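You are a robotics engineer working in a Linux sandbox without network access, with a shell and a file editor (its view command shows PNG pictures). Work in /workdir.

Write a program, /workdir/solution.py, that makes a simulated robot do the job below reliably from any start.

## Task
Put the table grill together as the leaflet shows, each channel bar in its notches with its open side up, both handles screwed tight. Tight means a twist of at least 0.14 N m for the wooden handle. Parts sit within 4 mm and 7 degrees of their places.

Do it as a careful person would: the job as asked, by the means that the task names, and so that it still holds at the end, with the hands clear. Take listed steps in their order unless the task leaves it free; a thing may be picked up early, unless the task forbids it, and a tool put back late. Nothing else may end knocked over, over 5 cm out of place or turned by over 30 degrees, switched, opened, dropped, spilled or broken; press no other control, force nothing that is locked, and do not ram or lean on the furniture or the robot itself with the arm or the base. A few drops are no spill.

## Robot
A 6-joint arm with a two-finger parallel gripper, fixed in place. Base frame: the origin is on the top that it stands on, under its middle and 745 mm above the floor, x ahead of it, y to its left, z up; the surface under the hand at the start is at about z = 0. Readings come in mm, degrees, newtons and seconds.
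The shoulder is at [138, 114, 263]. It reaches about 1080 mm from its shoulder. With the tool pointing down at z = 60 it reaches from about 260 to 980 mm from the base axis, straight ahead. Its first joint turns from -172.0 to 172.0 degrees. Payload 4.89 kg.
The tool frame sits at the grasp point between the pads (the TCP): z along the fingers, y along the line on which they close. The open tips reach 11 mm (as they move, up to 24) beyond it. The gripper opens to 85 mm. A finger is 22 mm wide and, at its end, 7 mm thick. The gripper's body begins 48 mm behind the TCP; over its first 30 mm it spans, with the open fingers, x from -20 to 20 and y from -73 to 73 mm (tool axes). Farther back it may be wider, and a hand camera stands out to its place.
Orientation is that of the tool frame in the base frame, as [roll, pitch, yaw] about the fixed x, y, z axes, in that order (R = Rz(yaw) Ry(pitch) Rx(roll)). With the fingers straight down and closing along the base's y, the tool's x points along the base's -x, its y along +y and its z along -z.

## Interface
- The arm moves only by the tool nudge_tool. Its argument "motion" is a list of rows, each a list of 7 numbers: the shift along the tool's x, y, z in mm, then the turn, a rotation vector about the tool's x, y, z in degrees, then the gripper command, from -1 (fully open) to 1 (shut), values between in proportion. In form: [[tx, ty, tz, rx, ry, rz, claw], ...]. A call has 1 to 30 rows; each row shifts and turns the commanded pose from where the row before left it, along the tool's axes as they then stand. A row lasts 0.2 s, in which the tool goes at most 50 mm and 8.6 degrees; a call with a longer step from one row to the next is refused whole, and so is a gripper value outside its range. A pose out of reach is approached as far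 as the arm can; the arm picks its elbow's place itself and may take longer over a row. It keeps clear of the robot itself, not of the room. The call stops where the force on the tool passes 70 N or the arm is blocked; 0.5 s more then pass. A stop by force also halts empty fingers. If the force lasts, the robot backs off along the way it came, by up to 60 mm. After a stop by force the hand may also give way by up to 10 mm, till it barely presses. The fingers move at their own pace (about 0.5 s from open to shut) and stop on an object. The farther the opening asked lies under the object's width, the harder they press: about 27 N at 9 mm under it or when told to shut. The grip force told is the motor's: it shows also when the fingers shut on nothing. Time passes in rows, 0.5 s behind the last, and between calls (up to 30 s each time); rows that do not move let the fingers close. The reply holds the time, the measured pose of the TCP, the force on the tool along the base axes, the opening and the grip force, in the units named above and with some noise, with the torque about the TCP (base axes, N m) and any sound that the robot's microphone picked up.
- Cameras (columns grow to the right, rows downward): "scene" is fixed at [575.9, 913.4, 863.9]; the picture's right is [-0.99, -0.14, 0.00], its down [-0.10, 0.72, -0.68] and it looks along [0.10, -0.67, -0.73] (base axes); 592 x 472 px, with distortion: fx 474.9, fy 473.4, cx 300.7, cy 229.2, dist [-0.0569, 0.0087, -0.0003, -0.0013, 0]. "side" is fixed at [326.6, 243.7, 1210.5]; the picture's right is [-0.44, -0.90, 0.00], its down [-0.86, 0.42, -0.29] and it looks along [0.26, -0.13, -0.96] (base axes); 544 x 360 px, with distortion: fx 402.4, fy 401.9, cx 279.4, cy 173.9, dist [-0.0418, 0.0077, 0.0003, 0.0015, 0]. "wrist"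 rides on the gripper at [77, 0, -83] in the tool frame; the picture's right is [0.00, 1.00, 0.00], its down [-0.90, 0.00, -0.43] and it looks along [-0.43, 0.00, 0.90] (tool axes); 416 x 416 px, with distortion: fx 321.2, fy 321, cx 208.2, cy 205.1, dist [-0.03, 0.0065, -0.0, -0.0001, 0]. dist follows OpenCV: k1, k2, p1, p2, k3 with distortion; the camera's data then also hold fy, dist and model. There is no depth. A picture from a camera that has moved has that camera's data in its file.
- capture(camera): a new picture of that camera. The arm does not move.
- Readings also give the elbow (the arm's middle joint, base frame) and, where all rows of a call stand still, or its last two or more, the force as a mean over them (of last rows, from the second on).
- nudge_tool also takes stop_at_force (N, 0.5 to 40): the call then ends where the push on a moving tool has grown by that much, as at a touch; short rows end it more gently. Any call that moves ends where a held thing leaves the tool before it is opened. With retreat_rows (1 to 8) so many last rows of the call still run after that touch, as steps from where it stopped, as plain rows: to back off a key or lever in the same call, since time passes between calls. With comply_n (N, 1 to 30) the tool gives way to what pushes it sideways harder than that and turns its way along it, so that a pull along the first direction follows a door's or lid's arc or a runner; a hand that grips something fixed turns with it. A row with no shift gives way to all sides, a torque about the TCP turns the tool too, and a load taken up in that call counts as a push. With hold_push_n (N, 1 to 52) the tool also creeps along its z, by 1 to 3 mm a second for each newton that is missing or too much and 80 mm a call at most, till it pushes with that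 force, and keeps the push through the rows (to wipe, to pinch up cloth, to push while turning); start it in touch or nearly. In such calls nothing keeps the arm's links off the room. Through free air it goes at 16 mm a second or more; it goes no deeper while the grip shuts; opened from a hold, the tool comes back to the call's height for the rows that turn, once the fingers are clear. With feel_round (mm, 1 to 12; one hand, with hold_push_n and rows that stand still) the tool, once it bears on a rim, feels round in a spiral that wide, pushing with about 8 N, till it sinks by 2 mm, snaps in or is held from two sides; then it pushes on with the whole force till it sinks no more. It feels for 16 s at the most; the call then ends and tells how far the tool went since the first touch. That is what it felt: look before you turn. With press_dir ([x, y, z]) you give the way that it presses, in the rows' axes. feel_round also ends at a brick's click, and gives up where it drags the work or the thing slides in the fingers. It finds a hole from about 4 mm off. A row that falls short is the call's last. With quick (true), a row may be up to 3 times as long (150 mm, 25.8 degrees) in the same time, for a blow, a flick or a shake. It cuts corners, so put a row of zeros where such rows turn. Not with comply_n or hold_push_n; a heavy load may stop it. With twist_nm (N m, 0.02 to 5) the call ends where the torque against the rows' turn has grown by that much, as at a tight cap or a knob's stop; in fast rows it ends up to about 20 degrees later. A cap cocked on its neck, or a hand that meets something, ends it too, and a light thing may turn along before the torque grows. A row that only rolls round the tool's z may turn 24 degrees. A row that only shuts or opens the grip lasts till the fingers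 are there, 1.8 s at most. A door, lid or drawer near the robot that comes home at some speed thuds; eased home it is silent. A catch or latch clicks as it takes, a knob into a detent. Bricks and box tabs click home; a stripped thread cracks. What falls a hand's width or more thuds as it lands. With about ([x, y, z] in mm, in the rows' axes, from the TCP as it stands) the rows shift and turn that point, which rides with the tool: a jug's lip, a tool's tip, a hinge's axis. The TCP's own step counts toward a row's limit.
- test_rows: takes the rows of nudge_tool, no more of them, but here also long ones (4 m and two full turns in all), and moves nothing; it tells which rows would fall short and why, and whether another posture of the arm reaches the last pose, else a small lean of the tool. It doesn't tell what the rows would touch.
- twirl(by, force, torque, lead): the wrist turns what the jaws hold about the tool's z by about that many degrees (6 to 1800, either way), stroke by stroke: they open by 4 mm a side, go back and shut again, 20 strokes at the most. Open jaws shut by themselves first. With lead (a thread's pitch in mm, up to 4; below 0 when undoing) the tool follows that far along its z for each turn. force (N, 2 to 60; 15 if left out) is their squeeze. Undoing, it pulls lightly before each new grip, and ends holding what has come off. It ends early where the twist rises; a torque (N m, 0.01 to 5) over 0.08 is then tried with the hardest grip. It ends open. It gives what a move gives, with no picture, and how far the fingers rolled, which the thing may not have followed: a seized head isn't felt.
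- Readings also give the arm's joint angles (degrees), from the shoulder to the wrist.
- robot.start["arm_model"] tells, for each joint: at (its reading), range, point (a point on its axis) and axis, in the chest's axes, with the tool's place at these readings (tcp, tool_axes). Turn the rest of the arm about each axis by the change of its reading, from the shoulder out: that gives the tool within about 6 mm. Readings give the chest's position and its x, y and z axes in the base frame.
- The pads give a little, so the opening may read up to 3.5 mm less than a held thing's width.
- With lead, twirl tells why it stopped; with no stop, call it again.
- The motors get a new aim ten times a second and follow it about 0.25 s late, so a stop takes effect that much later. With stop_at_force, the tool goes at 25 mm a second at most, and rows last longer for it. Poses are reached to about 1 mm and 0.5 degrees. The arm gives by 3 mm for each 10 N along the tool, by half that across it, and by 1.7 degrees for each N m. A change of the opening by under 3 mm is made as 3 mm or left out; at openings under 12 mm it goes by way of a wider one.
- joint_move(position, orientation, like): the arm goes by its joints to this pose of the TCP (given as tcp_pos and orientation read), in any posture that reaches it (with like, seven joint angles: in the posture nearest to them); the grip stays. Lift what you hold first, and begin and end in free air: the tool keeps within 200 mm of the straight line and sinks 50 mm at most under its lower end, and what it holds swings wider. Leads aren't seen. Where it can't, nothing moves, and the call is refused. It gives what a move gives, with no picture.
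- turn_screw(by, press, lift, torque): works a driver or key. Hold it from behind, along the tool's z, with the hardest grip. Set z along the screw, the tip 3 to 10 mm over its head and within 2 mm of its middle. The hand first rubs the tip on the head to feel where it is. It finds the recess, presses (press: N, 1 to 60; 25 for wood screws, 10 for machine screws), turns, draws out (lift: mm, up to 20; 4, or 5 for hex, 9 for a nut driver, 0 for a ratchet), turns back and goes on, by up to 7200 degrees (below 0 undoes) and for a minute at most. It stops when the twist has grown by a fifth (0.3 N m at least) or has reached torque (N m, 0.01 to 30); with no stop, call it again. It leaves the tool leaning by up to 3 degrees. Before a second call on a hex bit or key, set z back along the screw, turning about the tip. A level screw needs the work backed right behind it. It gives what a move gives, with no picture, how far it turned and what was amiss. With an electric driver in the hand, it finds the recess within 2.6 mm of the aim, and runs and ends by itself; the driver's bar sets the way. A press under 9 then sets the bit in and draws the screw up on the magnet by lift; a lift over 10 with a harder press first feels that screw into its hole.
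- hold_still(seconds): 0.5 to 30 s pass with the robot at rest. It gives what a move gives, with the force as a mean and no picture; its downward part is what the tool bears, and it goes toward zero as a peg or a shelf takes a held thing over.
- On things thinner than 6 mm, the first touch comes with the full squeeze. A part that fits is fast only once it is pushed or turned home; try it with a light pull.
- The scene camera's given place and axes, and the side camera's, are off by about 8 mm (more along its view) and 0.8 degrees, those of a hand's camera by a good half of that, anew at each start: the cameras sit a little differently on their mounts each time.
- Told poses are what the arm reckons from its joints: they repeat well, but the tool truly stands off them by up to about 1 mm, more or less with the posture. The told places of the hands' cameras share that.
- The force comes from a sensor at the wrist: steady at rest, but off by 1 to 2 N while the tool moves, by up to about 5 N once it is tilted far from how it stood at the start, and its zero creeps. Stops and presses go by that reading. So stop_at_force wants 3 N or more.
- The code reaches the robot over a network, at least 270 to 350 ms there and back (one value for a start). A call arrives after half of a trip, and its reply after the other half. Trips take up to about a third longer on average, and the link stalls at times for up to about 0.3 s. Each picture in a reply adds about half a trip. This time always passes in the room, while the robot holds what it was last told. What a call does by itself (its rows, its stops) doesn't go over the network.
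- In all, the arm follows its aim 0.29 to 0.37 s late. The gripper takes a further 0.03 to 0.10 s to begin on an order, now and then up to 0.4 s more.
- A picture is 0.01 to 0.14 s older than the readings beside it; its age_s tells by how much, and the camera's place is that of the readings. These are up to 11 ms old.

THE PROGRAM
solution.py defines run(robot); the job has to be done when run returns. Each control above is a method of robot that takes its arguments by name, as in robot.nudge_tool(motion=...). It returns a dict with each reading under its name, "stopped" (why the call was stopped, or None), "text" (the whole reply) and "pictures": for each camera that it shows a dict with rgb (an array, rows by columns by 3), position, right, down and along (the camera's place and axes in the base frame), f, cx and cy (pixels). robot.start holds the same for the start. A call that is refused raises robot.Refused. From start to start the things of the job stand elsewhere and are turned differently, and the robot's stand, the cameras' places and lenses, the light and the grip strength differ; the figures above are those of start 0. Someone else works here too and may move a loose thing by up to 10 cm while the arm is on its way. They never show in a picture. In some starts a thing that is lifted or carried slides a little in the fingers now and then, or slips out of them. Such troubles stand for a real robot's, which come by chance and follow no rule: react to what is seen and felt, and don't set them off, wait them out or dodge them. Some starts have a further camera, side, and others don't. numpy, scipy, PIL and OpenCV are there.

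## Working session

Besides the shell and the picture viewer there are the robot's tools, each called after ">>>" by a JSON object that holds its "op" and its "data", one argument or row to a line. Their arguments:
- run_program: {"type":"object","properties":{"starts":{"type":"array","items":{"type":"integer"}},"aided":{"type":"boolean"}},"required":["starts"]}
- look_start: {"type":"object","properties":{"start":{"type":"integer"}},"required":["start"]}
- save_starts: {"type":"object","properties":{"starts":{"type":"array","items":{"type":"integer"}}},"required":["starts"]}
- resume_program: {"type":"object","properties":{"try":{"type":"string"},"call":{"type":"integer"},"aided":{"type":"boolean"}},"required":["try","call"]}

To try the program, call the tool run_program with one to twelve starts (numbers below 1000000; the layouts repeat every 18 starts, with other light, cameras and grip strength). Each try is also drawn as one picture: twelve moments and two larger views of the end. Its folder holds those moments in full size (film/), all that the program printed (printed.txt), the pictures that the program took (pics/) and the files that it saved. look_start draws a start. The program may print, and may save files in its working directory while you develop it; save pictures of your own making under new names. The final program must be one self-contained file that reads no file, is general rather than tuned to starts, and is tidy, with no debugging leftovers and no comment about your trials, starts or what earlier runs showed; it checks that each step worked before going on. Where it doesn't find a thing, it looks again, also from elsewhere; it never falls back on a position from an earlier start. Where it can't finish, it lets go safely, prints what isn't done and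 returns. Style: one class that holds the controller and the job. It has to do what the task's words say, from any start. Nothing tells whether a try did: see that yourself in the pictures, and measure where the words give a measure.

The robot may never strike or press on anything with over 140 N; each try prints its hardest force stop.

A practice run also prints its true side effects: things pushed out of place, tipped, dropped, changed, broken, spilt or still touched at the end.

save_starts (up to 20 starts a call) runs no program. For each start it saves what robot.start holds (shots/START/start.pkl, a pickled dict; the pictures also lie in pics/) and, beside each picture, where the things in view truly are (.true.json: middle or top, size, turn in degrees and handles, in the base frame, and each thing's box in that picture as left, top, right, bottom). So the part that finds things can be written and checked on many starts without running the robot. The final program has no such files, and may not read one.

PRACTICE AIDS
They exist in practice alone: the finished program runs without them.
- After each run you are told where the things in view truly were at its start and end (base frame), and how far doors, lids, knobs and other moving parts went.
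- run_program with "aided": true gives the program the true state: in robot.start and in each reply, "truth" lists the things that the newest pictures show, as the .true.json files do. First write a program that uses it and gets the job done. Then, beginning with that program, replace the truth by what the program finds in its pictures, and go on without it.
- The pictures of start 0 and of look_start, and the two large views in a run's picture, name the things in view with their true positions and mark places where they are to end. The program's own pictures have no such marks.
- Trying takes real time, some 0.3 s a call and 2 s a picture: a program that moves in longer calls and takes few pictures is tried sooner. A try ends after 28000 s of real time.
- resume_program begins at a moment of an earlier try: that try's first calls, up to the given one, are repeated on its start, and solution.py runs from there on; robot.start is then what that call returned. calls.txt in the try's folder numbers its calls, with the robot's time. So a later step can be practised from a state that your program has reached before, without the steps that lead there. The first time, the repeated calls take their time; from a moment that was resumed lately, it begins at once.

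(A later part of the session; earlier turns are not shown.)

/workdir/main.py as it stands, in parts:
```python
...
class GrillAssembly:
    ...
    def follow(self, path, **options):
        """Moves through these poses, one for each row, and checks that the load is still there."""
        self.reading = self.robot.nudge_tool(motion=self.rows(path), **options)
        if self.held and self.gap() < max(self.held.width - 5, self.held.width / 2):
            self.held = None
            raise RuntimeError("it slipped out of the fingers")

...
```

View /workdir/runs/017_start1/film.png

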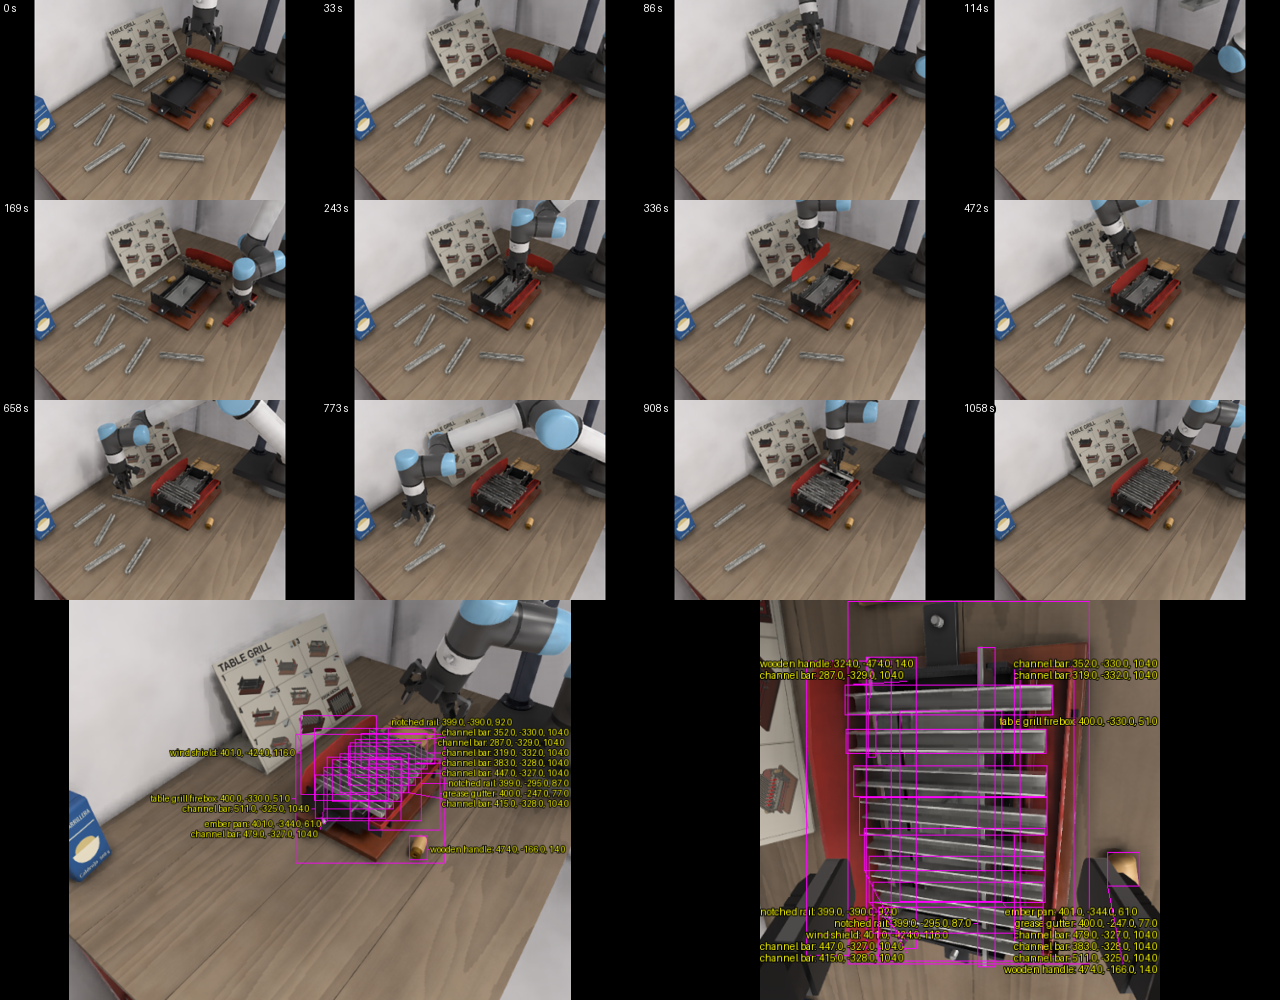

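```bash
cd /workdir && grep -h -B1 -A1 "feel_round" runs/017_start{1,9}/log.txt | grep -v "^--" | sed -E "s/nudge_tool //; s/\{'hardest[^}]*\}//; s/  +/ /g" | cut -c1-260 | sed -n '10,24p;40,57p'; echo; grep -h "fit rail 2" runs/017_start2/log.txt | cut -c1-150 | head -9; grep -h -B8 -A3 "slipped" runs/017_start1/log.txt | cut -c1-200 | head -12
```

```text
[299 567s p67] ['stop_at_force=4'] row 10: PUSH [480.1, -328.1, 133.9] F [-0.6, 0.6, -0.3] [-0.05, -0.03, 0.02] gap 16.8 
[300 575s p67] ['feel_round=5'] row 5: it sank and bears again, or is held from two sides [477.6, -327.7, 128.6] F [0.8, 0.6, 1.1] [0.01, 0.05, -0.01] gap 16.8 {'the tool went since the first touch': [-3.1, 0.4, -0.4]} 
[300 575s p67] lowered bar [-0.3 -1.9 -0.4 0.8 -0.1 -0. ]
[412 797s p87] ['stop_at_force=4'] row 9: PUSH [351.2, -328.5, 133.1] F [0.1, -0.2, 0.1] [0.06, -0.13, 0.02] gap 16.8 
[413 815s p87] ['feel_round=5'] [350.5, -324.6, 126.6] F [4.8, -4.1, 6.8] [0.05, -0.09, 0.24] gap 17.1 {'the tool went since the first touch': [-0.6, 3.8, -1.6]} 
[413 815s p87] lowered bar [ 4. 0.3 -1.4 -0.7 -0.1 -1.2]
[441 859s p91] ['stop_at_force=4'] row 10: PUSH [351.5, -331.1, 135.4] F [0.0, 0.0, 0.2] [0.0, -0.01, -0.01] gap 16.8 
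[442 877s p91] ['feel_round=5'] [350.3, -320.5, 129.0] F [2.0, -3.3, 8.8] [0.04, -0.04, 0.13] gap 17.1 {'the tool went since the first touch': [-1.3, 10.7, -1.7]} 
[442 877s p91] lowered bar [10.8 0.9 -0.9 -1.2 -0.1 -1. ]
[495 974s p100] ['stop_at_force=4'] row 9: PUSH [319.7, -328.4, 134.2] F [0.0, 0.2, 0.5] [-0.02, 0.01, -0.01] gap 16.8 
[496 981s p100] ['feel_round=5'] row 5: it sank and bears again, or is held from two sides [317.8, -330.3, 129.1] F [1.1, -0.2, 1.7] [0.06, -0.01, -0.05] gap 16.8 {'the tool went since the first touch': [-2.1, -1.5, -0.5]} 
[496 981s p100] lowered bar [-2.2 1.6 -0.6 -0.7 0.2 0.6]
[524 1041s p105] ['stop_at_force=4'] row 8: PUSH [287.5, -332.4, 136.3] F [-1.5, -0.1, 1.7] [-0.06, -0.04, -0.01] gap 16.8 
[525 1044s p105] ['feel_round=5'] row 5: it sank and bears again, or is held from two sides [287.0, -331.9, 131.1] F [0.1, 0.8, 3.0] [-0.03, 0.0, 0.0] gap 16.8 {'the tool went since the first touch': [-0.3, 0.5, -5.2]} 
[525 1044s p105] lowered bar [-0.3 -1.1 -0.2 0. 0.3 0. ]
[386 816s p74] ['stop_at_force=4'] row 9: PUSH [320.3, -333.8, 135.4] F [-0.5, 0.2, -0.6] [-0.06, 0.02, 0.04] gap 16.7 
[387 834s p74] ['feel_round=5'] [320.8, -326.7, 129.7] F [-5.0, 1.4, 6.5] [0.18, 0.07, -0.02] gap 16.7 {'the tool went since the first touch': [0.4, 7.5, -1.1]} 
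[387 834s p74] lowered bar [ 7.5 0. -0.3 0.2 -0.9 1. ]
[413 879s p78] ['stop_at_force=4'] row 8: PUSH [319.5, -333.9, 137.0] F [0.6, 0.3, -0.5] [-0.11, -0.07, 0.05] gap 16.7 
[414 897s p78] ['feel_round=5'] [318.4, -329.7, 129.9] F [3.9, 0.8, 7.9] [-0.16, -0.06, 0.18] gap 16.7 {'the tool went since the first touch': [-1.2, 4.4, -1.4]} 
[414 897s p78] lowered bar [ 4.2 0.9 -0.4 -0.3 -0. 0.5]
[444 943s p82] ['stop_at_force=4'] row 9: PUSH [319.6, -333.2, 136.9] F [0.0, 0.5, -0.8] [-0.1, 0.0, 0.01] gap 16.7 
[445 961s p82] ['feel_round=5'] [320.6, -329.2, 130.4] F [-3.0, 1.4, 5.9] [-0.12, 0.05, 0.04] gap 16.7 {'the tool went since the first touch': [1.1, 4.7, -1.5]} 
[445 961s p82] lowered bar [ 4.6 -1.1 -0.8 -0.6 -0.4 0.3]
[498 1061s p91] ['stop_at_force=4'] row 9: PUSH [287.9, -356.1, 138.8] F [1.2, 0.5, -0.8] [-0.13, 0.0, -0.02] gap 16.7 
[499 1070s p91] ['feel_round=5'] row 5: it sank and bears again, or is held from two sides [285.9, -354.8, 133.1] F [1.6, 0.1, -0.2] [-0.07, 0.11, 0.03] gap 17.1 {'the tool went since the first touch': [-2.3, 1.0, -3.8]} 
[499 1070s p91] lowered bar [-2. -1.8 0.3 0.6 1.1 1. ]

[133 261s p31]    fit rail 2 q=0.62 moved [-0.6 -0.2 -0.4 -0.  -0.  -0. ] ERR [ 0.1 -0.1 -0.1] 0.2 tilt 0
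[160 311s p36]    fit rail 2 q=0.48 moved [-0.2  3.   0.6 -0.4 -0.1  0.3] ERR [0.3 3.2 0.6] 0.5 tilt 0
[184 355s p40]    fit rail 2 q=0.53 moved [ 1.4  3.3  0.6 -0.4 -0.   0.2] ERR [0.7 3.6 0.6] 0.4 tilt 0
[208 399s p44]    fit rail 2 q=0.44 moved [-0.9  3.3  0.5 -0.4 -0.1  0.4] ERR [-0.4  3.7  0.6] 0.6 tilt 0
[232 443s p48]    fit rail 2 q=0.54 moved [-0.2  3.2  0.6 -0.4 -0.   0.2] ERR [0.2 4.  0.7] 0.4 tilt 0
[256 486s p52]    fit rail 2 q=0.48 moved [-0.1  3.   0.4 -0.3 -0.   0.2] ERR [-0.9  2.8  0.4] 0.4 tilt 0
[281 532s p56]    fit rail 2 q=0.53 moved [-0.1  3.3  0.6 -0.4 -0.   0.1] ERR [0.2 3.2 0.7] 0.4 tilt 0
[305 592s p60]    fit rail 2 q=0.47 moved [-1.7  2.8  0.  -0.3 -0.   0.2] ERR [-0.2  2.9  0.1] 0.4 tilt 0
[329 638s p64]    fit rail 2 q=0.58 moved [ 1.   0.3 -0.1 -0.2 -0.  -0. ] ERR [ 1.3  0.4 -0.1] 0.2 tilt 0
[190 370s p41] ADVANCE bar
[190 370s p41] FIND bar[ 392.5 -528.3    0. ]
[193 374s p42]    locate bar [0.97, 0.41, 0.43, 0.4, 0.33, 0.31, 0.2, 0.2, 0.31] ERR [ 0.5  0.4 -0. ] 1.3 tilt 0
[193 374s p42]    fit bar 1 q=0.68 moved [-0.3 -0.1  0.   0.   0.  -1.5] ERR [ 0.2  0.3 -0. ] -0.1 tilt 0
[195 374s p42]   plan bar 2 cost 0.0 x 0 z 33 tilt 0 mis [0. 0. 0.] open 32 q [-70.  40. 103. 143.  90. -62.] [ -49.   23.  114.  139.   92. -139.] 0.1s
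[195 374s p42] PICK bar[ 392.8 -528.2    0. ]
[200 385s p43]    shut 16.8 31.1 [0.2, 0.5, 0.7]
[201 386s p43]    nudge_tool ['stop_at_force=10'] row 5: the held thing left the tool [392.9, -528.4, 49.1] F [0.5, -0.1, -0.3] [0.05, 0.06, 0.0] gap 0.0   
[201 386s p43] !! pick RuntimeError('it slipped out of the fingers')
[201 386s p43] !! advance RuntimeError('it slipped out of the fingers')
[201 386s p43] FREE_HAND
[203 392s p43] TAKE_STOCK
```

```bash
cd /workdir && grep -h -m1 -B11 "did not shut" runs/017_start5/log.txt | cut -c1-200; grep -h "shut \|plan pan" runs/017_start5/log.txt | cut -c1-150 | head -8;  grep -h -m1 -B9 "did not shut" runs/017_start0/log.txt | cut -c1-200; grep -h -m1 -B8 "met some" runs/017_start3/log.txt | cut -c1-200; python3 dev/ins.py 017_start[03] | sed 's/, /,/g' | cut -c1-160
```

```text
[55 93s p17] PICK pan[ 301.6 -920.2    0. ]
[58 101s p18]  -> is_there False
[58 101s p18]  -> pick False
[58 101s p18]  -> advance False
[58 101s p18] ADVANCE pan
[58 101s p18] FIND pan[ 301.6 -920.2    0. ]
[62 108s p19]    locate pan [0.75, 0.32] ERR [-0.6 -0.3 -0. ] -3.0 tilt 0
[62 108s p19]    fit pan 1 q=0.52 moved [ 1.1 -0.4  0.   0.   0.   2.7] ERR [ 1.7 -0.2 -0. ] -0.3 tilt 0
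[64 108s p19]   plan pan 2 cost 2.0 x 0 z 50 tilt -20 mis [0. 0. 0.] open 52 q [-88.  72.  40. 132.  91.   2.] [-64.  36.  99. 127. 109. 113.] 0.0s
[64 108s p19] PICK pan[ 217.7 -948.2    0. ]
[69 122s p20]    shut 40.0 40.1 [-0.5, -0.4, -0.2]
[69 122s p20] !! pick RuntimeError('the fingers did not shut on it')
[55 93s p17]   plan pan 2 cost 2.0 x 0 z 50 tilt -20 mis [0. 0. 0.] open 52 q [-83.  71.  43. 134.  93.   7.] [-64.  36.  99. 127. 109. 113.] 0.1s
[64 108s p19]   plan pan 2 cost 2.0 x 0 z 50 tilt -20 mis [0. 0. 0.] open 52 q [-88.  72.  40. 132.  91.   2.] [-64.  36.  99. 127. 109. 113.] 0.0s
[69 122s p20]    shut 40.0 40.1 [-0.5, -0.4, -0.2]
[69 122s p20] !! pick RuntimeError('the fingers did not shut on it')
[69 122s p20] !! advance RuntimeError('the fingers did not shut on it')
[125 214s p37]   plan pan 2 cost 2.0 x 0 z 50 tilt -20 mis [0. 0. 0.] open 52 q [-88.  73.  39. 132.  91.   2.] [-64.  36.  99. 127. 109. 113.] 0.0s
[130 229s p38]    shut 40.0 40.7 [-0.6, 0.7, -0.1]
[130 229s p38] !! pick RuntimeError('the fingers did not shut on it')
[70 139s p18]    nudge_tool ['stop_at_force=4'] row 11: PUSH [494.8, 520.1, 36.8] F [-1.5, 0.3, 1.5] [-0.02, 0.04, 0.04] gap 16.8   
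[70 139s p18]    lowered bar [ 0.2  0.2  2.6  0.1  0.1 -0.1]
[72 144s p18] ADVANCE pan
[72 144s p18] FIND pan[ 299.7 -304.2    0. ]
[76 153s p19]    locate pan [0.94, 0.34, 0.31] ERR [-2.1  0.8 -0. ] 2.0 tilt 0
[76 153s p19]    fit pan 1 q=0.54 moved [ 0.3 -0.2  0.   0.   0.  -1.5] ERR [-1.8  0.6 -0. ] 0.5 tilt 0
[78 153s p19]   plan pan 2 cost 0.0 x 0 z 49 tilt 0 mis [0. 0. 0.] open 26 q [-72.  19. 143. 162.  90. -20.] [ -3.  27. 116. 142.  90. -44.] 0.1s
[78 153s p19] PICK pan[ 299.6 -303.8    0. ]
[83 165s p20]    shut 0.0 19.2 [0.3, -0.2, 0.4]
[83 165s p20] !! pick RuntimeError('the fingers did not shut on it')
[190 382s p41]    fit shield 2 q=0.66 moved [ 0.5 -0.4  0.2 -0.3 -0.   0.1] ERR [ 0.2  0.6 -0.3] 0.4 tilt 0
[190 382s p41] ADVANCE bar
[190 382s p41] FIND bar[ 554.5 -530.     0. ]
[193 387s p42]    locate bar [0.98, 0.2, 0.19, 0.31] ERR [-0.4 -1.   0. ] 1.7 tilt 0
[193 387s p42]    fit bar 1 q=0.62 moved [-0.   0.7  0.   0.   0.  -1.1] ERR [-0.4 -0.3  0. ] 0.6 tilt 0
[195 387s p42]   plan bar 2 cost 0.0 x 0 z 33 tilt 0 mis [0. 0. 0.] open 32 q [-58.  49.  83. 132.  90.  77.] [ -43.   31.  101.  134.   92. -131.] 0.1s
[195 387s p42] PICK bar[ 553.9 -529.5    0. ]
[200 402s p43]    nudge_tool ['stop_at_force=6'] row 13: PUSH [554.4, -529.6, 39.3] F [-0.5, 0.2, 2.2] [0.0, -0.07, 0.0] gap 32.0   
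[200 402s p43] !! pick RuntimeError('the fingers met something')
== 017_start0
p-1 TAKE_ST low [0.2,0.2,2.6]
p18 pan !! advance ('the fingers did not shut on it')
p20 TAKE_ST
p36 pan | held [-0.5,1.3,0.3] -0.4 t0 fb [-0.2,0.8] fit 0.0,1.1,-0.2 low [-0.2,-0.2,-0.6]
p41 gutter | held [-1.1,1.7,0.1] 0.5 t0 fb [0.1,1.1] fit 0.0,1.3,-1.4 low [-1.0,0.0,0.7]
p46 rail | held [0.5,0.8,0.1] 0.4 t2 fb [0.3,1.0] fit 0.5,0.2,-0.7 FR:sank low [1.2,-0.9,-0.4]
p51 rail | held [-0.1,0.0,-0.6] 0.5 t0 fb [0.4,0.9] fit 0.7,0.3,0.2 low [-0.7,-0.3,0.3]
p56 shield | held [-3.0,1.4,0.4] 0.5 t0 fb [-0.3,0.9] fit 0.0,0.2,-0.1 FR:sank low [-1.5,-0.1,-0.3]
p61 bar | held [0.7,1.1,-0.3] 0.4 t3 fb [0.0,0.7] fit 0.1,0.2,-0.2 low [0.2,-0.5,0.2]
p66 bar | held [0.2,0.9,-0.4] 0.4 t2 fb [0.2,0.6] fit -0.1,0.7,-0.4 FR:none low [-5.5,2.3,-0.8] -> is_seated False
p71 bar | held [1.8,0.8,0.7] 0.2 t3 fb [0.2,0.9] fit 1.1,0.3,0.9 FR:none low [-1.4,0.7,-0.1]
p75 bar | held [-1.9,-0.2,0.0] -0.2 t3 fb [0.1,0.9] fit 0.3,1.4,-0.4 low [-0.5,0.1,0.1]
p80 bar | held [0.4,0.5,-0.4] 0.5 t3 fb [0.5,0.8] fit -0.7,0.6,-0.5 low [0.8,-0.3,0.2]
p85 bar | held [1.1,-0.2,-0.1] 0.4 t3 fb [0.0,0.9] fit -0.1,0.9,0.2 FR:none low [-4.3,-1.5,-0.9] -> is_seated False
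p90 bar | held [0.1,-0.2,-1.3] -0.3 t3 fb [0.3,1.1] fit 0.7,2.2,0.1 low [-0.2,-0.0,-0.2]
p94 bar | held [0.7,1.0,-0.0] -0.5 t3 fb [0.8,1.1] fit -0.1,0.8,-0.7 low [-0.3,0.5,0.2]
p99 bar | held [-0.2,-1.2,0.4] 0.4 t3 fb [0.4,0.8] fit -0.3,0.4,0.8 low [0.3,-0.5,0.1]
p104 bar | held [-0.5,0.2,0.6] 1.0 t3 fb [0.1,0.9] fit -0.4,0.7,0.6 FR:sank low [-1.0,2.2,-0.2]
== 017_start3
p-1 TAKE_ST
p16 pan | held [0.6,-0.1,-0.3] 0.4 t0 fb [0.1,0.8] fit -0.1,-1.5,-0.2 FR:sank low [-0.9,-2.4,-1.1]
p21 gutter | held [-0.1,0.8,-0.2] -0.1 t0 fb [0.5,0.1] fit 0.0,0.5,-1.1 low [-0.2,-0.6,0.4]
p26 rail | held [0.6,0.4,0.1] 0.4 t5 fb [0.7,0.7] fit -1.6,0.4,0.5 low [-0.9,-0.0,-0.1]
p31 rail | held [0.2,0.2,-0.1] 0.4 t0 fb [0.8,0.5] fit 0.1,0.1,-0.5 low [-0.5,-0.4,0.4]
p36 shield | held [-4.8,0.4,-0.3] -0.3 t0 fb [0.6,0.7] fit 0.2,-0.0,-0.4 FR:sank low [-5.3,-0.2,-0.8]
p41 bar !! advance ('the fingers met something')
p43 TAKE_ST
p59 bar | held [-0.6,0.2,-0.5] -0.1 t3 fb [-0.0,0.7] fit -0.0,1.0,-0.6 FR:sank low [1.4,2.0,-0.1]
p64 bar | held [-0.4,-0.4,-0.2] 0.5 t3 fb [1.0,0.2] fit 1.8,0.0,0.3 low [0.1,-0.0,-0.1]
p69 bar | held [-0.1,-0.1,0.8] 0.5 t3 fb [1.5,0.9] fit 1.3,1.1,-0.1 low [-0.5,-0.7,0.4]
p74 bar | held [0.1,-1.0,-0.1] -0.3 t3 fb [0.6,0.5] fit 1.7,-0.0,0.5 low [0.6,0.3,0.0]
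p79 bar | held [0.1,0.7,0.7] -0.2 t3 fb [1.2,1.0] fit -1.0,0.5,-0.3 FR:sank low [-1.0,3.5,0.1]
p84 bar | held [0.4,-0.0,-0.7] 0.5 t3 fb [0.5,0.4] fit -2.2,0.2,-0.3 FR:sank low [0.4,-1.5,-0.5]
p89 bar | held [-0.4,-0.8,1.0] 0.9 t3 fb [1.5,0.7] fit 1.3,0.6,-1.2 FR:sank low [-0.0,-1.3,0.6]
p94 bar | held [-0.3,-0.0,-0.0] -0.3 t3 fb [0.6,0.4] fit -0.1,1.1,-0.9 low [0.2,0.0,0.2]
```

```bash
cd /workdir; ls; wc -l src/*.py; cat build.sh; cat src/a_head.py src/a_kin.py
```

```text
build.sh
dev
kin0.py
main.py
mont.py
pics
runs
shots
solution.py
src
start0
summ.py
v
  124 src/a_head.py
   74 src/a_kin.py
   49 src/b_class.py
  101 src/b_kit.py
  187 src/c_vision.py
   68 src/d_room.py
  152 src/e_motion.py
  303 src/f_job.py
 1058 total
#!/bin/bash
# usage: build.sh [dev tail file]
cd /workdir; cat src/a_head.py src/a_kin.py src/b_kit.py src/b_class.py src/c_vision.py src/d_room.py src/e_motion.py src/f_job.py > main.py
cat main.py "$@" > solution.py; python3 -c "import solution"
"""Puts the table grill together in the leaflet's order.

The parts are found by colour and placed by fitting their edges in the hand camera's pictures.
Lengths are in mm and angles in degrees. A pose is a 4 x 4 matrix in the base frame. A part's own
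frame has its origin under its middle, x along its length and z up.
"""

from functools import lru_cache, partial
from itertools import accumulate, pairwise, product
from types import SimpleNamespace

import cv2
import numpy as np
from numpy.linalg import inv, norm
from scipy.ndimage import gaussian_filter1d
from scipy.spatial.transform import Rotation


# ---------------------------------------------------------------------------------------- geometry

def frame(x=0.0, y=0.0, z=0.0, rx=0.0, ry=0.0, rz=0.0):
    """The pose with this position and this roll, pitch and yaw; arrays give as many poses."""
    values = np.stack(np.broadcast_arrays(x, y, z, rx, ry, rz), -1)
    rows = values.reshape(-1, 6)
    poses = np.tile(np.eye(4), (len(rows), 1, 1))
    poses[:, :3, :3] = Rotation.from_euler("xyz", rows[:, 3:], degrees=True).as_matrix()
    poses[:, :3, 3] = rows[:, :3]
    return poses.reshape(*values.shape[:-1], 4, 4)


def steps(start, end):
    """The shift and the rotation vector from one pose to another, in the first one's axes."""
    change = inv(start) @ end
    return np.r_[change[:3, 3], Rotation.from_matrix(change[:3, :3]).as_rotvec(degrees=True)]


def stepped(start, step):
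    """The pose that a shift and a rotation vector lead to."""
    change = np.eye(4)
    change[:3] = np.c_[Rotation.from_rotvec(step[3:], degrees=True).as_matrix(), step[:3]]
    return start @ change


def apply(pose, points):
    """Points given in a pose's frame, in the frame that the pose is given in."""
    return points @ np.swapaxes(pose[..., :3, :3], -1, -2) + pose[..., None, :3, 3]


def raised(pose, height):
    return frame(z=height) @ pose


def heading(pose):
    return np.degrees(np.arctan2(pose[1, 0], pose[0, 0]))


def distance(first, second):
    return norm(first[..., :3, 3] - second[..., :3, 3], axis=-1)


def combinations(*choices):
    """One array for each list of choices; together they run through every combination."""
    return np.array(list(product(*choices)), float).T


def ramp(value, low, high):
    return np.clip((value - low) / (high - low), 0, 1)


# A shape is a union of boxes, each a matrix that maps the cube with these corners onto the box.
CUBE = np.array(list(product((-1.0, 1.0), repeat=3)))


def box(x0, x1, y0, y1, z0, z1):
    middle = frame((x0 + x1) / 2, (y0 + y1) / 2, (z0 + z1) / 2)
    return middle @ np.diag([(x1 - x0) / 2, (y1 - y0) / 2, (z1 - z0) / 2, 1])


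def slab(start, end, depth, width):
    """A box whose upper face runs between two (x, z) points."""
    dx, dz = np.subtract(end, start)
    slope = frame(start[0], 0, start[1], ry=-np.degrees(np.arctan2(dz, dx)))
    return slope @ box(0, np.hypot(dx, dz), -width / 2, width / 2, -depth, 0)


def pairs(*boxes):
    """The boxes and their mirror images along x."""
    return [np.diag([side, 1, 1, 1]) @ one for one in boxes for side in (1, -1)]


def tray(length, width, wall, height):
    x, y = length / 2, width / 2
    return [box(-x, x, -y, y, 0, wall), *pairs(box(x - wall, x, -y, y, 0, height)),
            box(-x, x, y - wall, y, 0, height), box(-x, x, -y, wall - y, 0, height)]


def distance_to(shape, points):
    """The signed distance of points from a shape."""
    excess = (abs(apply(inv(shape), points)) - 1) * norm(shape[:, None, :3, :3], axis=2)
    return (norm(np.maximum(excess, 0), axis=-1) + np.minimum(excess.max(-1), 0)).min(0)


def hidden_by(shape, eye, points):
    """Which points lie behind a shape as seen from the eye."""
    eyes = apply(inv(shape), eye[None])
    rays = apply(inv(shape), points) - eyes + 1e-9
    limit = 1 - 0.25 / norm(shape[:, None, :3, :3], axis=2)
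    near, far = (-limit - eyes) / rays, (limit - eyes) / rays
    enter, leave = np.minimum(near, far).max(-1), np.maximum(near, far).min(-1)
    return ((enter < leave) & (enter < 1) & (leave > 0)).any(0)


def creases(shape, spacing):
    """Points along a shape's edges, and the edges' directions there."""
    points, directions = [], []
    for one, turn, (a, b) in product(shape, range(3), CUBE[:4, 1:]):
        along, first, second = np.roll(one[:3, :3].T, turn, axis=0)
        count = int(np.ceil(2 * norm(along) / spacing))
        line = one[:3, 3] + a * first + b * second + np.outer((2 * np.arange(count) + 1) / count - 1, along)
        around = [0.1 * (i * first / norm(first) + j * second / norm(second)) for i, j in CUBE[:4, 1:]]
        filled = sum(distance_to(shape, line + side) < 0 for side in around)
        points.append(line[filled % 2 == 1])
        directions.append(np.tile(along / norm(along), (len(points[-1]), 1)))
    return np.vstack(points), np.vstack(directions)


# ----------------------------------------------------------------------------------------- the arm

UPPER_ARM, FOREARM, OFFSET, WRIST, HAND = 425.0, 392.0, 134.0, 100.0, 242.0
JOINT_LIMITS = np.array([[-108, -90, 14, -60, 20, -172], [108, 105, 157.5, 265, 150, 172]])
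JOINT_COMFORT = np.array([[-92, -40, 35, 40, 50, -150], [85, 90, 146, 200, 130, 150]])
JOINT_SWEEP = np.array([16, 14, 9, 6, 5, 3])  # the farthest that anything moves for one degree


def links_for(joints, shoulder):
    """The frames along the arm at these joint angles; the last is the tool's."""
    swing, lean, elbow, pitch, side, roll = np.moveaxis(joints, -1, 0)
    return list(accumulate([frame(*shoulder, ry=lean, rz=swing), frame(z=UPPER_ARM, ry=elbow),
                            frame(z=FOREARM, ry=-pitch), frame(y=OFFSET), frame(x=WRIST, rx=-90 - side),
                            frame(z=HAND, rz=180 + roll)], np.matmul))


def joints_for(poses, shoulder):
    """The joint angles that give these tool poses with the elbow up; NaN where there are none."""
    x, _, z, tcp = np.moveaxis(poses[..., :3, :], -1, 0)
    wrist = tcp - HAND * z - shoulder
    with np.errstate(invalid="ignore", divide="ignore"):
        swing = np.arctan2(wrist[..., 1], wrist[..., 0]) - np.arcsin(OFFSET / norm(wrist[..., :2], axis=-1))
        ahead = np.stack([np.cos(swing), np.sin(swing), 0 * swing], -1)
        left = np.cross([0, 0, 1], ahead)
        link = np.cross(z, left) / norm(np.cross(z, left), axis=-1, keepdims=True)
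        out, up = np.vecdot(wrist - WRIST * link, ahead), (wrist - WRIST * link)[..., 2]
        elbow = np.arccos(np.minimum((out ** 2 + up ** 2 - UPPER_ARM ** 2 - FOREARM ** 2) / (2 * UPPER_ARM * FOREARM), 1))
        lean = np.arctan2(out, up) - np.arctan2(FOREARM * np.sin(elbow), UPPER_ARM + FOREARM * np.cos(elbow))
        pitch = lean + elbow + np.arctan2(link[..., 2], np.vecdot(link, ahead))
        roll = np.arctan2(np.vecdot(np.cross(x, link), z), -np.vecdot(x, link))
        return np.degrees(np.stack([swing, lean, elbow, pitch, np.arccos(np.vecdot(z, left)), roll], -1))


def strain(joints):
    """How near a posture is to the joints' limits: 0 when at ease, infinite beyond them."""
    shares = ((joints[..., None, :] - JOINT_COMFORT) / (JOINT_LIMITS - JOINT_COMFORT)).max(-2)
    return np.where(shares.max(-1) < 1, (np.maximum(shares, 0) ** 2).sum(-1), np.inf)


def tube(start, end, radius):
    """Points on a row of balls."""
    spokes = np.array([spoke for spoke in product(range(-2, 3), repeat=3) if 2 in np.abs(spoke)])
    middles = np.linspace(start, end, 2 + int(norm(np.subtract(end, start)) / 40))
    return (middles[:, None] + radius * spokes / norm(spokes, axis=1, keepdims=True)).reshape(-1, 3)


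# Points a safe way out from the forearm and from the three wrist links, each in its own frame.
LIMBS = [tube((0, 7, 0), (0, 7, FOREARM), 50), tube((0, -30, 0), (0, OFFSET + 10, 0), 58),
         tube((-25, 0, 0), (WRIST + 28, 0, 0), 58), tube((0, 0, -32), (0, 0, 90), 58)]


def fingertip(gap):
    """How far the fingertips reach beyond the TCP."""
    return np.interp(gap, [16, 30, 50, 85], [24.3, 23.5, 20.8, 11.3])


def fingers(gap):
    """The shape of the two fingers in the tool frame: pads, their backs and the knuckles."""
    inner, tip = gap / 2, fingertip(gap)
    return frame(rz=90) @ np.array(pairs(
        box(inner, inner + 7.5, -11, 11, tip - 37.5, tip),
        box(inner + 7.5, inner + 13.5, -7.5, 7.5, tip - 55, tip - 9),
        slab((inner + 13.5, tip - 22), (inner + 24, tip - 48), 12, 15),
        slab((inner + 29, tip - 50), (max(inner + 30, 68), -72), 28, 35)))


@lru_cache
def hand_points(gap):
    """Points on the fingers, the gripper's body and the camera, in the tool frame."""
    body = np.array([box(-24, 24, -48, 48, -78, -44), box(-40, 40, -44, 44, -140, -78),
                     box(-62, -40, -20, 20, -130, -80), box(40, 104, -19, 19, -126, -78)])
    return np.vstack([creases(fingers(gap), 5)[0], creases(body, 12)[0], *apply(fingers(gap), CUBE)])
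```

```bash
cd /workdir; cat src/b_kit.py src/b_class.py
```

```text
# ----------------------------------------------------------------------------------------- the kit

# A "handle" lies on its side with its brass end towards +x; an "upright" is one stood on that end.
SHAPES = {kind: np.array(boxes) for kind, boxes in {
    "firebox": [
        box(-160, 160, -110, 110, 0, 17.5), box(-134, 134, -54, 84, 37, 41),
        box(-134, 134, -54, -50, 37, 68), box(-134, 134, 80, 84, 37, 68),
        *pairs(box(134, 138, -54, 105, 37, 78.3), box(134, 138, -104, -54, 62, 80),
               box(134, 138, -54, -37.6, 37, 101), box(134, 138, -32.4, 57.4, 37, 101),
               box(134, 138, 57.4, 105, 37, 83), box(134, 138, 62.6, 91.4, 37, 101),
               box(134, 138, 96.6, 105, 37, 101), box(138, 194, -3, 29, 61, 65),
               box(97, 103, -106, -54, 61, 67.5), box(97, 103, -106, -100, 61, 77.5),
               box(97, 103, -66, -60, 61, 77.5))],
    "rack": [box(-75, 75, -60, 60, 0, 8.5),
             *pairs(*[box(52, 68, max(y - 17.5, -60), min(y + 17.5, 60), 8.5, 23.5) for y in (-63, -21, 21, 63)])],
    "handle": [box(-27, 13, -14, 14, 0, 28), box(13, 27, -11.5, 11.5, 2.5, 25.5)],
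    "upright": [box(-11.5, 11.5, -11.5, 11.5, 0, 14), box(-14, 14, -14, 14, 14, 54)],
    "pan": [*tray(230, 100, 2, 23), box(-18, 18, -3, 3, 0, 42)],
    "gutter": tray(267, 32, 3, 18),
    "rail": [box(-133.3, 133.3, -2, 2, 0, 8), box(-149, 149, -2, 2, 8, 24), *pairs(box(122, 149, -2, 2, 24, 34)),
             *[box(x - 6, x + 6, -2, 2, 24, 34) for x in range(-96, 97, 32)]],
    "shield": [box(-133.3, 133.3, -2, 2, 0, 8), box(-149, 149, -2, 2, 8, 50),
               *pairs(slab((0, 81), (80, 78), 40, 4), slab((80, 78), (135, 67.5), 40, 4),
                      slab((135, 67.5), (149, 50), 20, 4))],
    "bar": [box(-85, 85, -6.8, 6.8, 0, 1.7), box(-85, 85, 6.8, 8.5, 1.7, 16), box(-85, 85, -8.5, -6.8, 1.7, 16)],
}.items()}
EDGES = {kind: creases(shape, 4) for kind, shape in SHAPES.items()}
EXTENTS = {kind: apply(shape, CUBE).max((0, 1)) for kind, shape in SHAPES.items()}  # half length, half width, height
TURNS = {"firebox": [0], "rack": [0], "handle": [0], "upright": range(0, 360, 30)}  # others look alike end for end
STAND_UP = frame(-14, 0, 27, ry=90)  # a handle's frame in that of the upright which it becomes

# The leaflet's steps, each with its part's seat in the firebox's frame (y towards the back).
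STEPS = [("right handle", "upright", frame(178, 13, 66)), ("left handle", "upright", frame(-178, 13, 66)),
         ("ember pan", "pan", frame(0, 15, 40.5)), ("grease gutter", "gutter", frame(0, -83, 67.5)),
         ("front rail", "rail", frame(0, -35, 70.3)), ("rear rail", "rail", frame(0, 60, 75)),
         ("wind shield", "shield", frame(0, 94, 75)),
         *[(f"channel bar {i + 1}", "bar", frame(32 * i - 112, 0, 96, ry=-2.8, rz=90)) for i in range(8)]]
RACK_SLOTS = [("rail", frame(0, -42, 8.5)), ("rail", frame(0, 0, 8.5)), ("shield", frame(0, 42, 8.5))]

# How each thing looks from above: (colour, height, x0, x1, y0, y1, weight). A negative weight marks
# a patch beside the thing, where that colour should be missing.
GREY, RED, WOOD, BRASS, TABLE = range(5)


def rim(colour, z, x, y, gap, width, weight):
    """Four patches round a rectangle."""
    return [(colour, z, *patch, weight / 4) for patch in (
        (-x, x, y + gap, y + gap + width), (-x, x, -y - gap - width, -y - gap),
        (x + gap, x + gap + width, -y, y), (-x - gap - width, -x - gap, -y, y))]


LOOKS = {
    "firebox": [(GREY, 55, -130, 130, -48, 78, 0.4), (RED, 17, -158, 158, -108, -60, 0.4),
                (RED, 17, 140, 158, -108, 108, 0.1), (RED, 17, -158, -140, -108, 108, 0.1),
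                *rim(RED, 17, 160, 110, 4, 20, -0.6), *rim(GREY, 17, 160, 110, 4, 40, -0.2)],
    "rack": [(WOOD, 12, -73, 73, -58, 34, 0.8), *rim(WOOD, 12, 75, 60, 3, 15, -0.8),
             (RED, 70, -140, 140, 38, 46, 0.4), (RED, 70, -140, 140, -46, -38, -0.2)],
    "pan": [(GREY, 12, -113, 113, -48, 48, 1), *rim(GREY, 12, 115, 50, 3, 15, -1)],
    "gutter": [(RED, 10, -132, 132, -15, 15, 1), *rim(RED, 10, 134, 16, 3, 12, -1.2)],
    "bar": [(GREY, 10, -84, 84, -7, 7, 1), *rim(GREY, 10, 85, 9, 2.5, 8, -1.3)],
    "handle": [(WOOD, 14, -26, 26, -12, 12, 0.8), (BRASS, 14, 14, 26, -10, 10, 0.2),
               (BRASS, 14, -26, 10, -10, 10, -0.2), *rim(WOOD, 14, 27, 14, 2, 8, -1)],
    "upright": [(WOOD, 50, -10, 10, -10, 10, 1), *rim(WOOD, 50, 10, 10, 5, 8, -1)],
}


def variants(kind, pose):
    """The poses in which a thing would lie just as it does in this one."""
    return pose @ frame(rz=np.array(TURNS.get(kind, [0, 180])))


def grips(width, release, openings, lows, offsets=(0,), tilts=(0,), sides=(0,), skews=(0,), turns=(0, 180), cost=0.0):
    """Ways to take a thing across a width, with the fingertips' lowest corner at one of the lows.

    A positive tilt raises the camera. A hand that comes leaning to the side or skewed turns the thing
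    square as it shuts, so its pose on the approach differs from the one in which it then holds."""
    ways = np.zeros(np.prod([len(c) for c in (openings, lows, offsets, tilts, sides, skews, turns)]), [
        ("approach", float, (4, 4)), ("hold", float, (4, 4)), ("width", float), ("opening", int),
        ("release", int), ("cost", float)]).view(np.recarray)
    opening, low, x, tilt, side, skew, turn = combinations(openings, lows, offsets, tilts, sides, skews, turns)
    aim = frame(z=low + 11 * abs(np.sin(np.radians(tilt))), ry=-tilt, rz=turn) @ frame(z=fingertip(width), rx=180)
    ways.approach, ways.hold = frame(x, rx=side, rz=skew) @ aim, frame(x) @ aim
    ways.width, ways.release = width, release
    ways.opening = opening + width / np.cos(np.radians(skew)) - width + 22 * abs(np.tan(np.radians(skew)))
    ways.cost = (cost + ((x - offsets[0]) / 40) ** 2 + (side / 8) ** 2 + (skew / 12) ** 2
                 + abs(low - lows[0]) / 6 + abs(opening - openings[0]) / 8)
    return ways


TILTS = (0, -10, 10, -20, 20, -30, 30, 38, 45, 52, 58)
GRIPS = {kind: np.concatenate(ways).view(np.recarray) for kind, ways in {
    "handle": [grips(28, 46, (48, 40), (4,), tilts=(*TILTS, -35, 64), skews=(0, -15, 15, -30, 30))],
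    "upright": [grips(28, 40, (50, 42), (20,), turns=range(0, 360, 30))],
    "pan": [grips(6, 18, (26,), (25,), tilts=TILTS, skews=(0, -15, 15, -30, 30)), grips(36, 46, (52,), (25,), tilts=TILTS, turns=(90, 270), cost=2)],
    "gutter": [grips(32, 39, (48, 42), (4,), (0, -25, 25, -50, 50), TILTS, skews=(0, -15, 15))],
    "rail": [grips(4, 13, (16, 13), (14, 17, 20), (0, -32, 32), TILTS, (0, -3, 3, -6, 6))],
    "shield": [grips(4, 14, (20,), (50,), (0, -20, 20), TILTS)],
    "bar": [grips(17, 22, (32, 26), (9, 4), (0, -20, 20, -45, 45, -68, 68), TILTS, skews=(0, -12, 12, -24, 24, -35, 35))],
}.items()}


# ----------------------------------------------------------------------------------------- the job

CELL, ROOM = 10, 1400  # the room's chart: the size of a cell, and how far it reaches from the shoulder
TALLEST = 280  # nothing on the table is taken to be higher
ATTEMPTS = 8
SURE, CLEAR_EDGES = 0.6, 0.3  # the least colour score and the least agreement of edges that count as a find
HANDLES = ("handle", "upright")
DIRECT = {"upright": np.inf, "pan": np.inf, "gutter": 9, "rail": np.inf, "shield": np.inf, "bar": 7}


class GrillAssembly:
    """Holds what is known of the room, moves the arm and does the leaflet's steps.

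    A thing has a kind, a pose, the base that it stands on (None for the table) and, once it is in
    place, its seat. A step that goes wrong raises RuntimeError."""

    def __init__(self, robot):
        self.robot, self.reading = robot, robot.start
        self.shoulder = np.add(robot.start["chest position"], robot.start["arm_model"]["point"][0])
        self.claw = 1 - 2 * min(self.gap(), 85) / 85
        self.mounts = {camera: np.eye(4) for camera in robot.start["pictures"]}
        self.camera = inv(self.tool()) @ self.pose_of(robot.start["pictures"]["wrist"])
        self.tints = {}
        self.floor = self.grid(self.shoulder, ROOM, CELL)
        self.table = self.leeway = self.heights = self.firebox = self.held = None
        self.things = []
        self.lost, self.setbacks, self.random = True, 0, np.random.default_rng(0)

    def tool(self):
        return frame(*self.reading["tcp_pos"], *self.reading["orientation"])

    def gap(self):
        return self.reading["finger_gap"]

    def others(self, thing):
        return [other for other in self.things if other is not thing]

    def add(self, kind, pose, base=None):
        self.things.append(SimpleNamespace(kind=kind, pose=pose, base=base, home=None, seat=None))
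        return self.things[-1]

    def relocate(self, thing, pose):
        """Notes a thing's new pose; what stands on it goes along."""
        change = pose @ inv(thing.pose)
        for other in self.things:
            if other is thing or other.base is thing:
                other.pose = change @ other.pose
```

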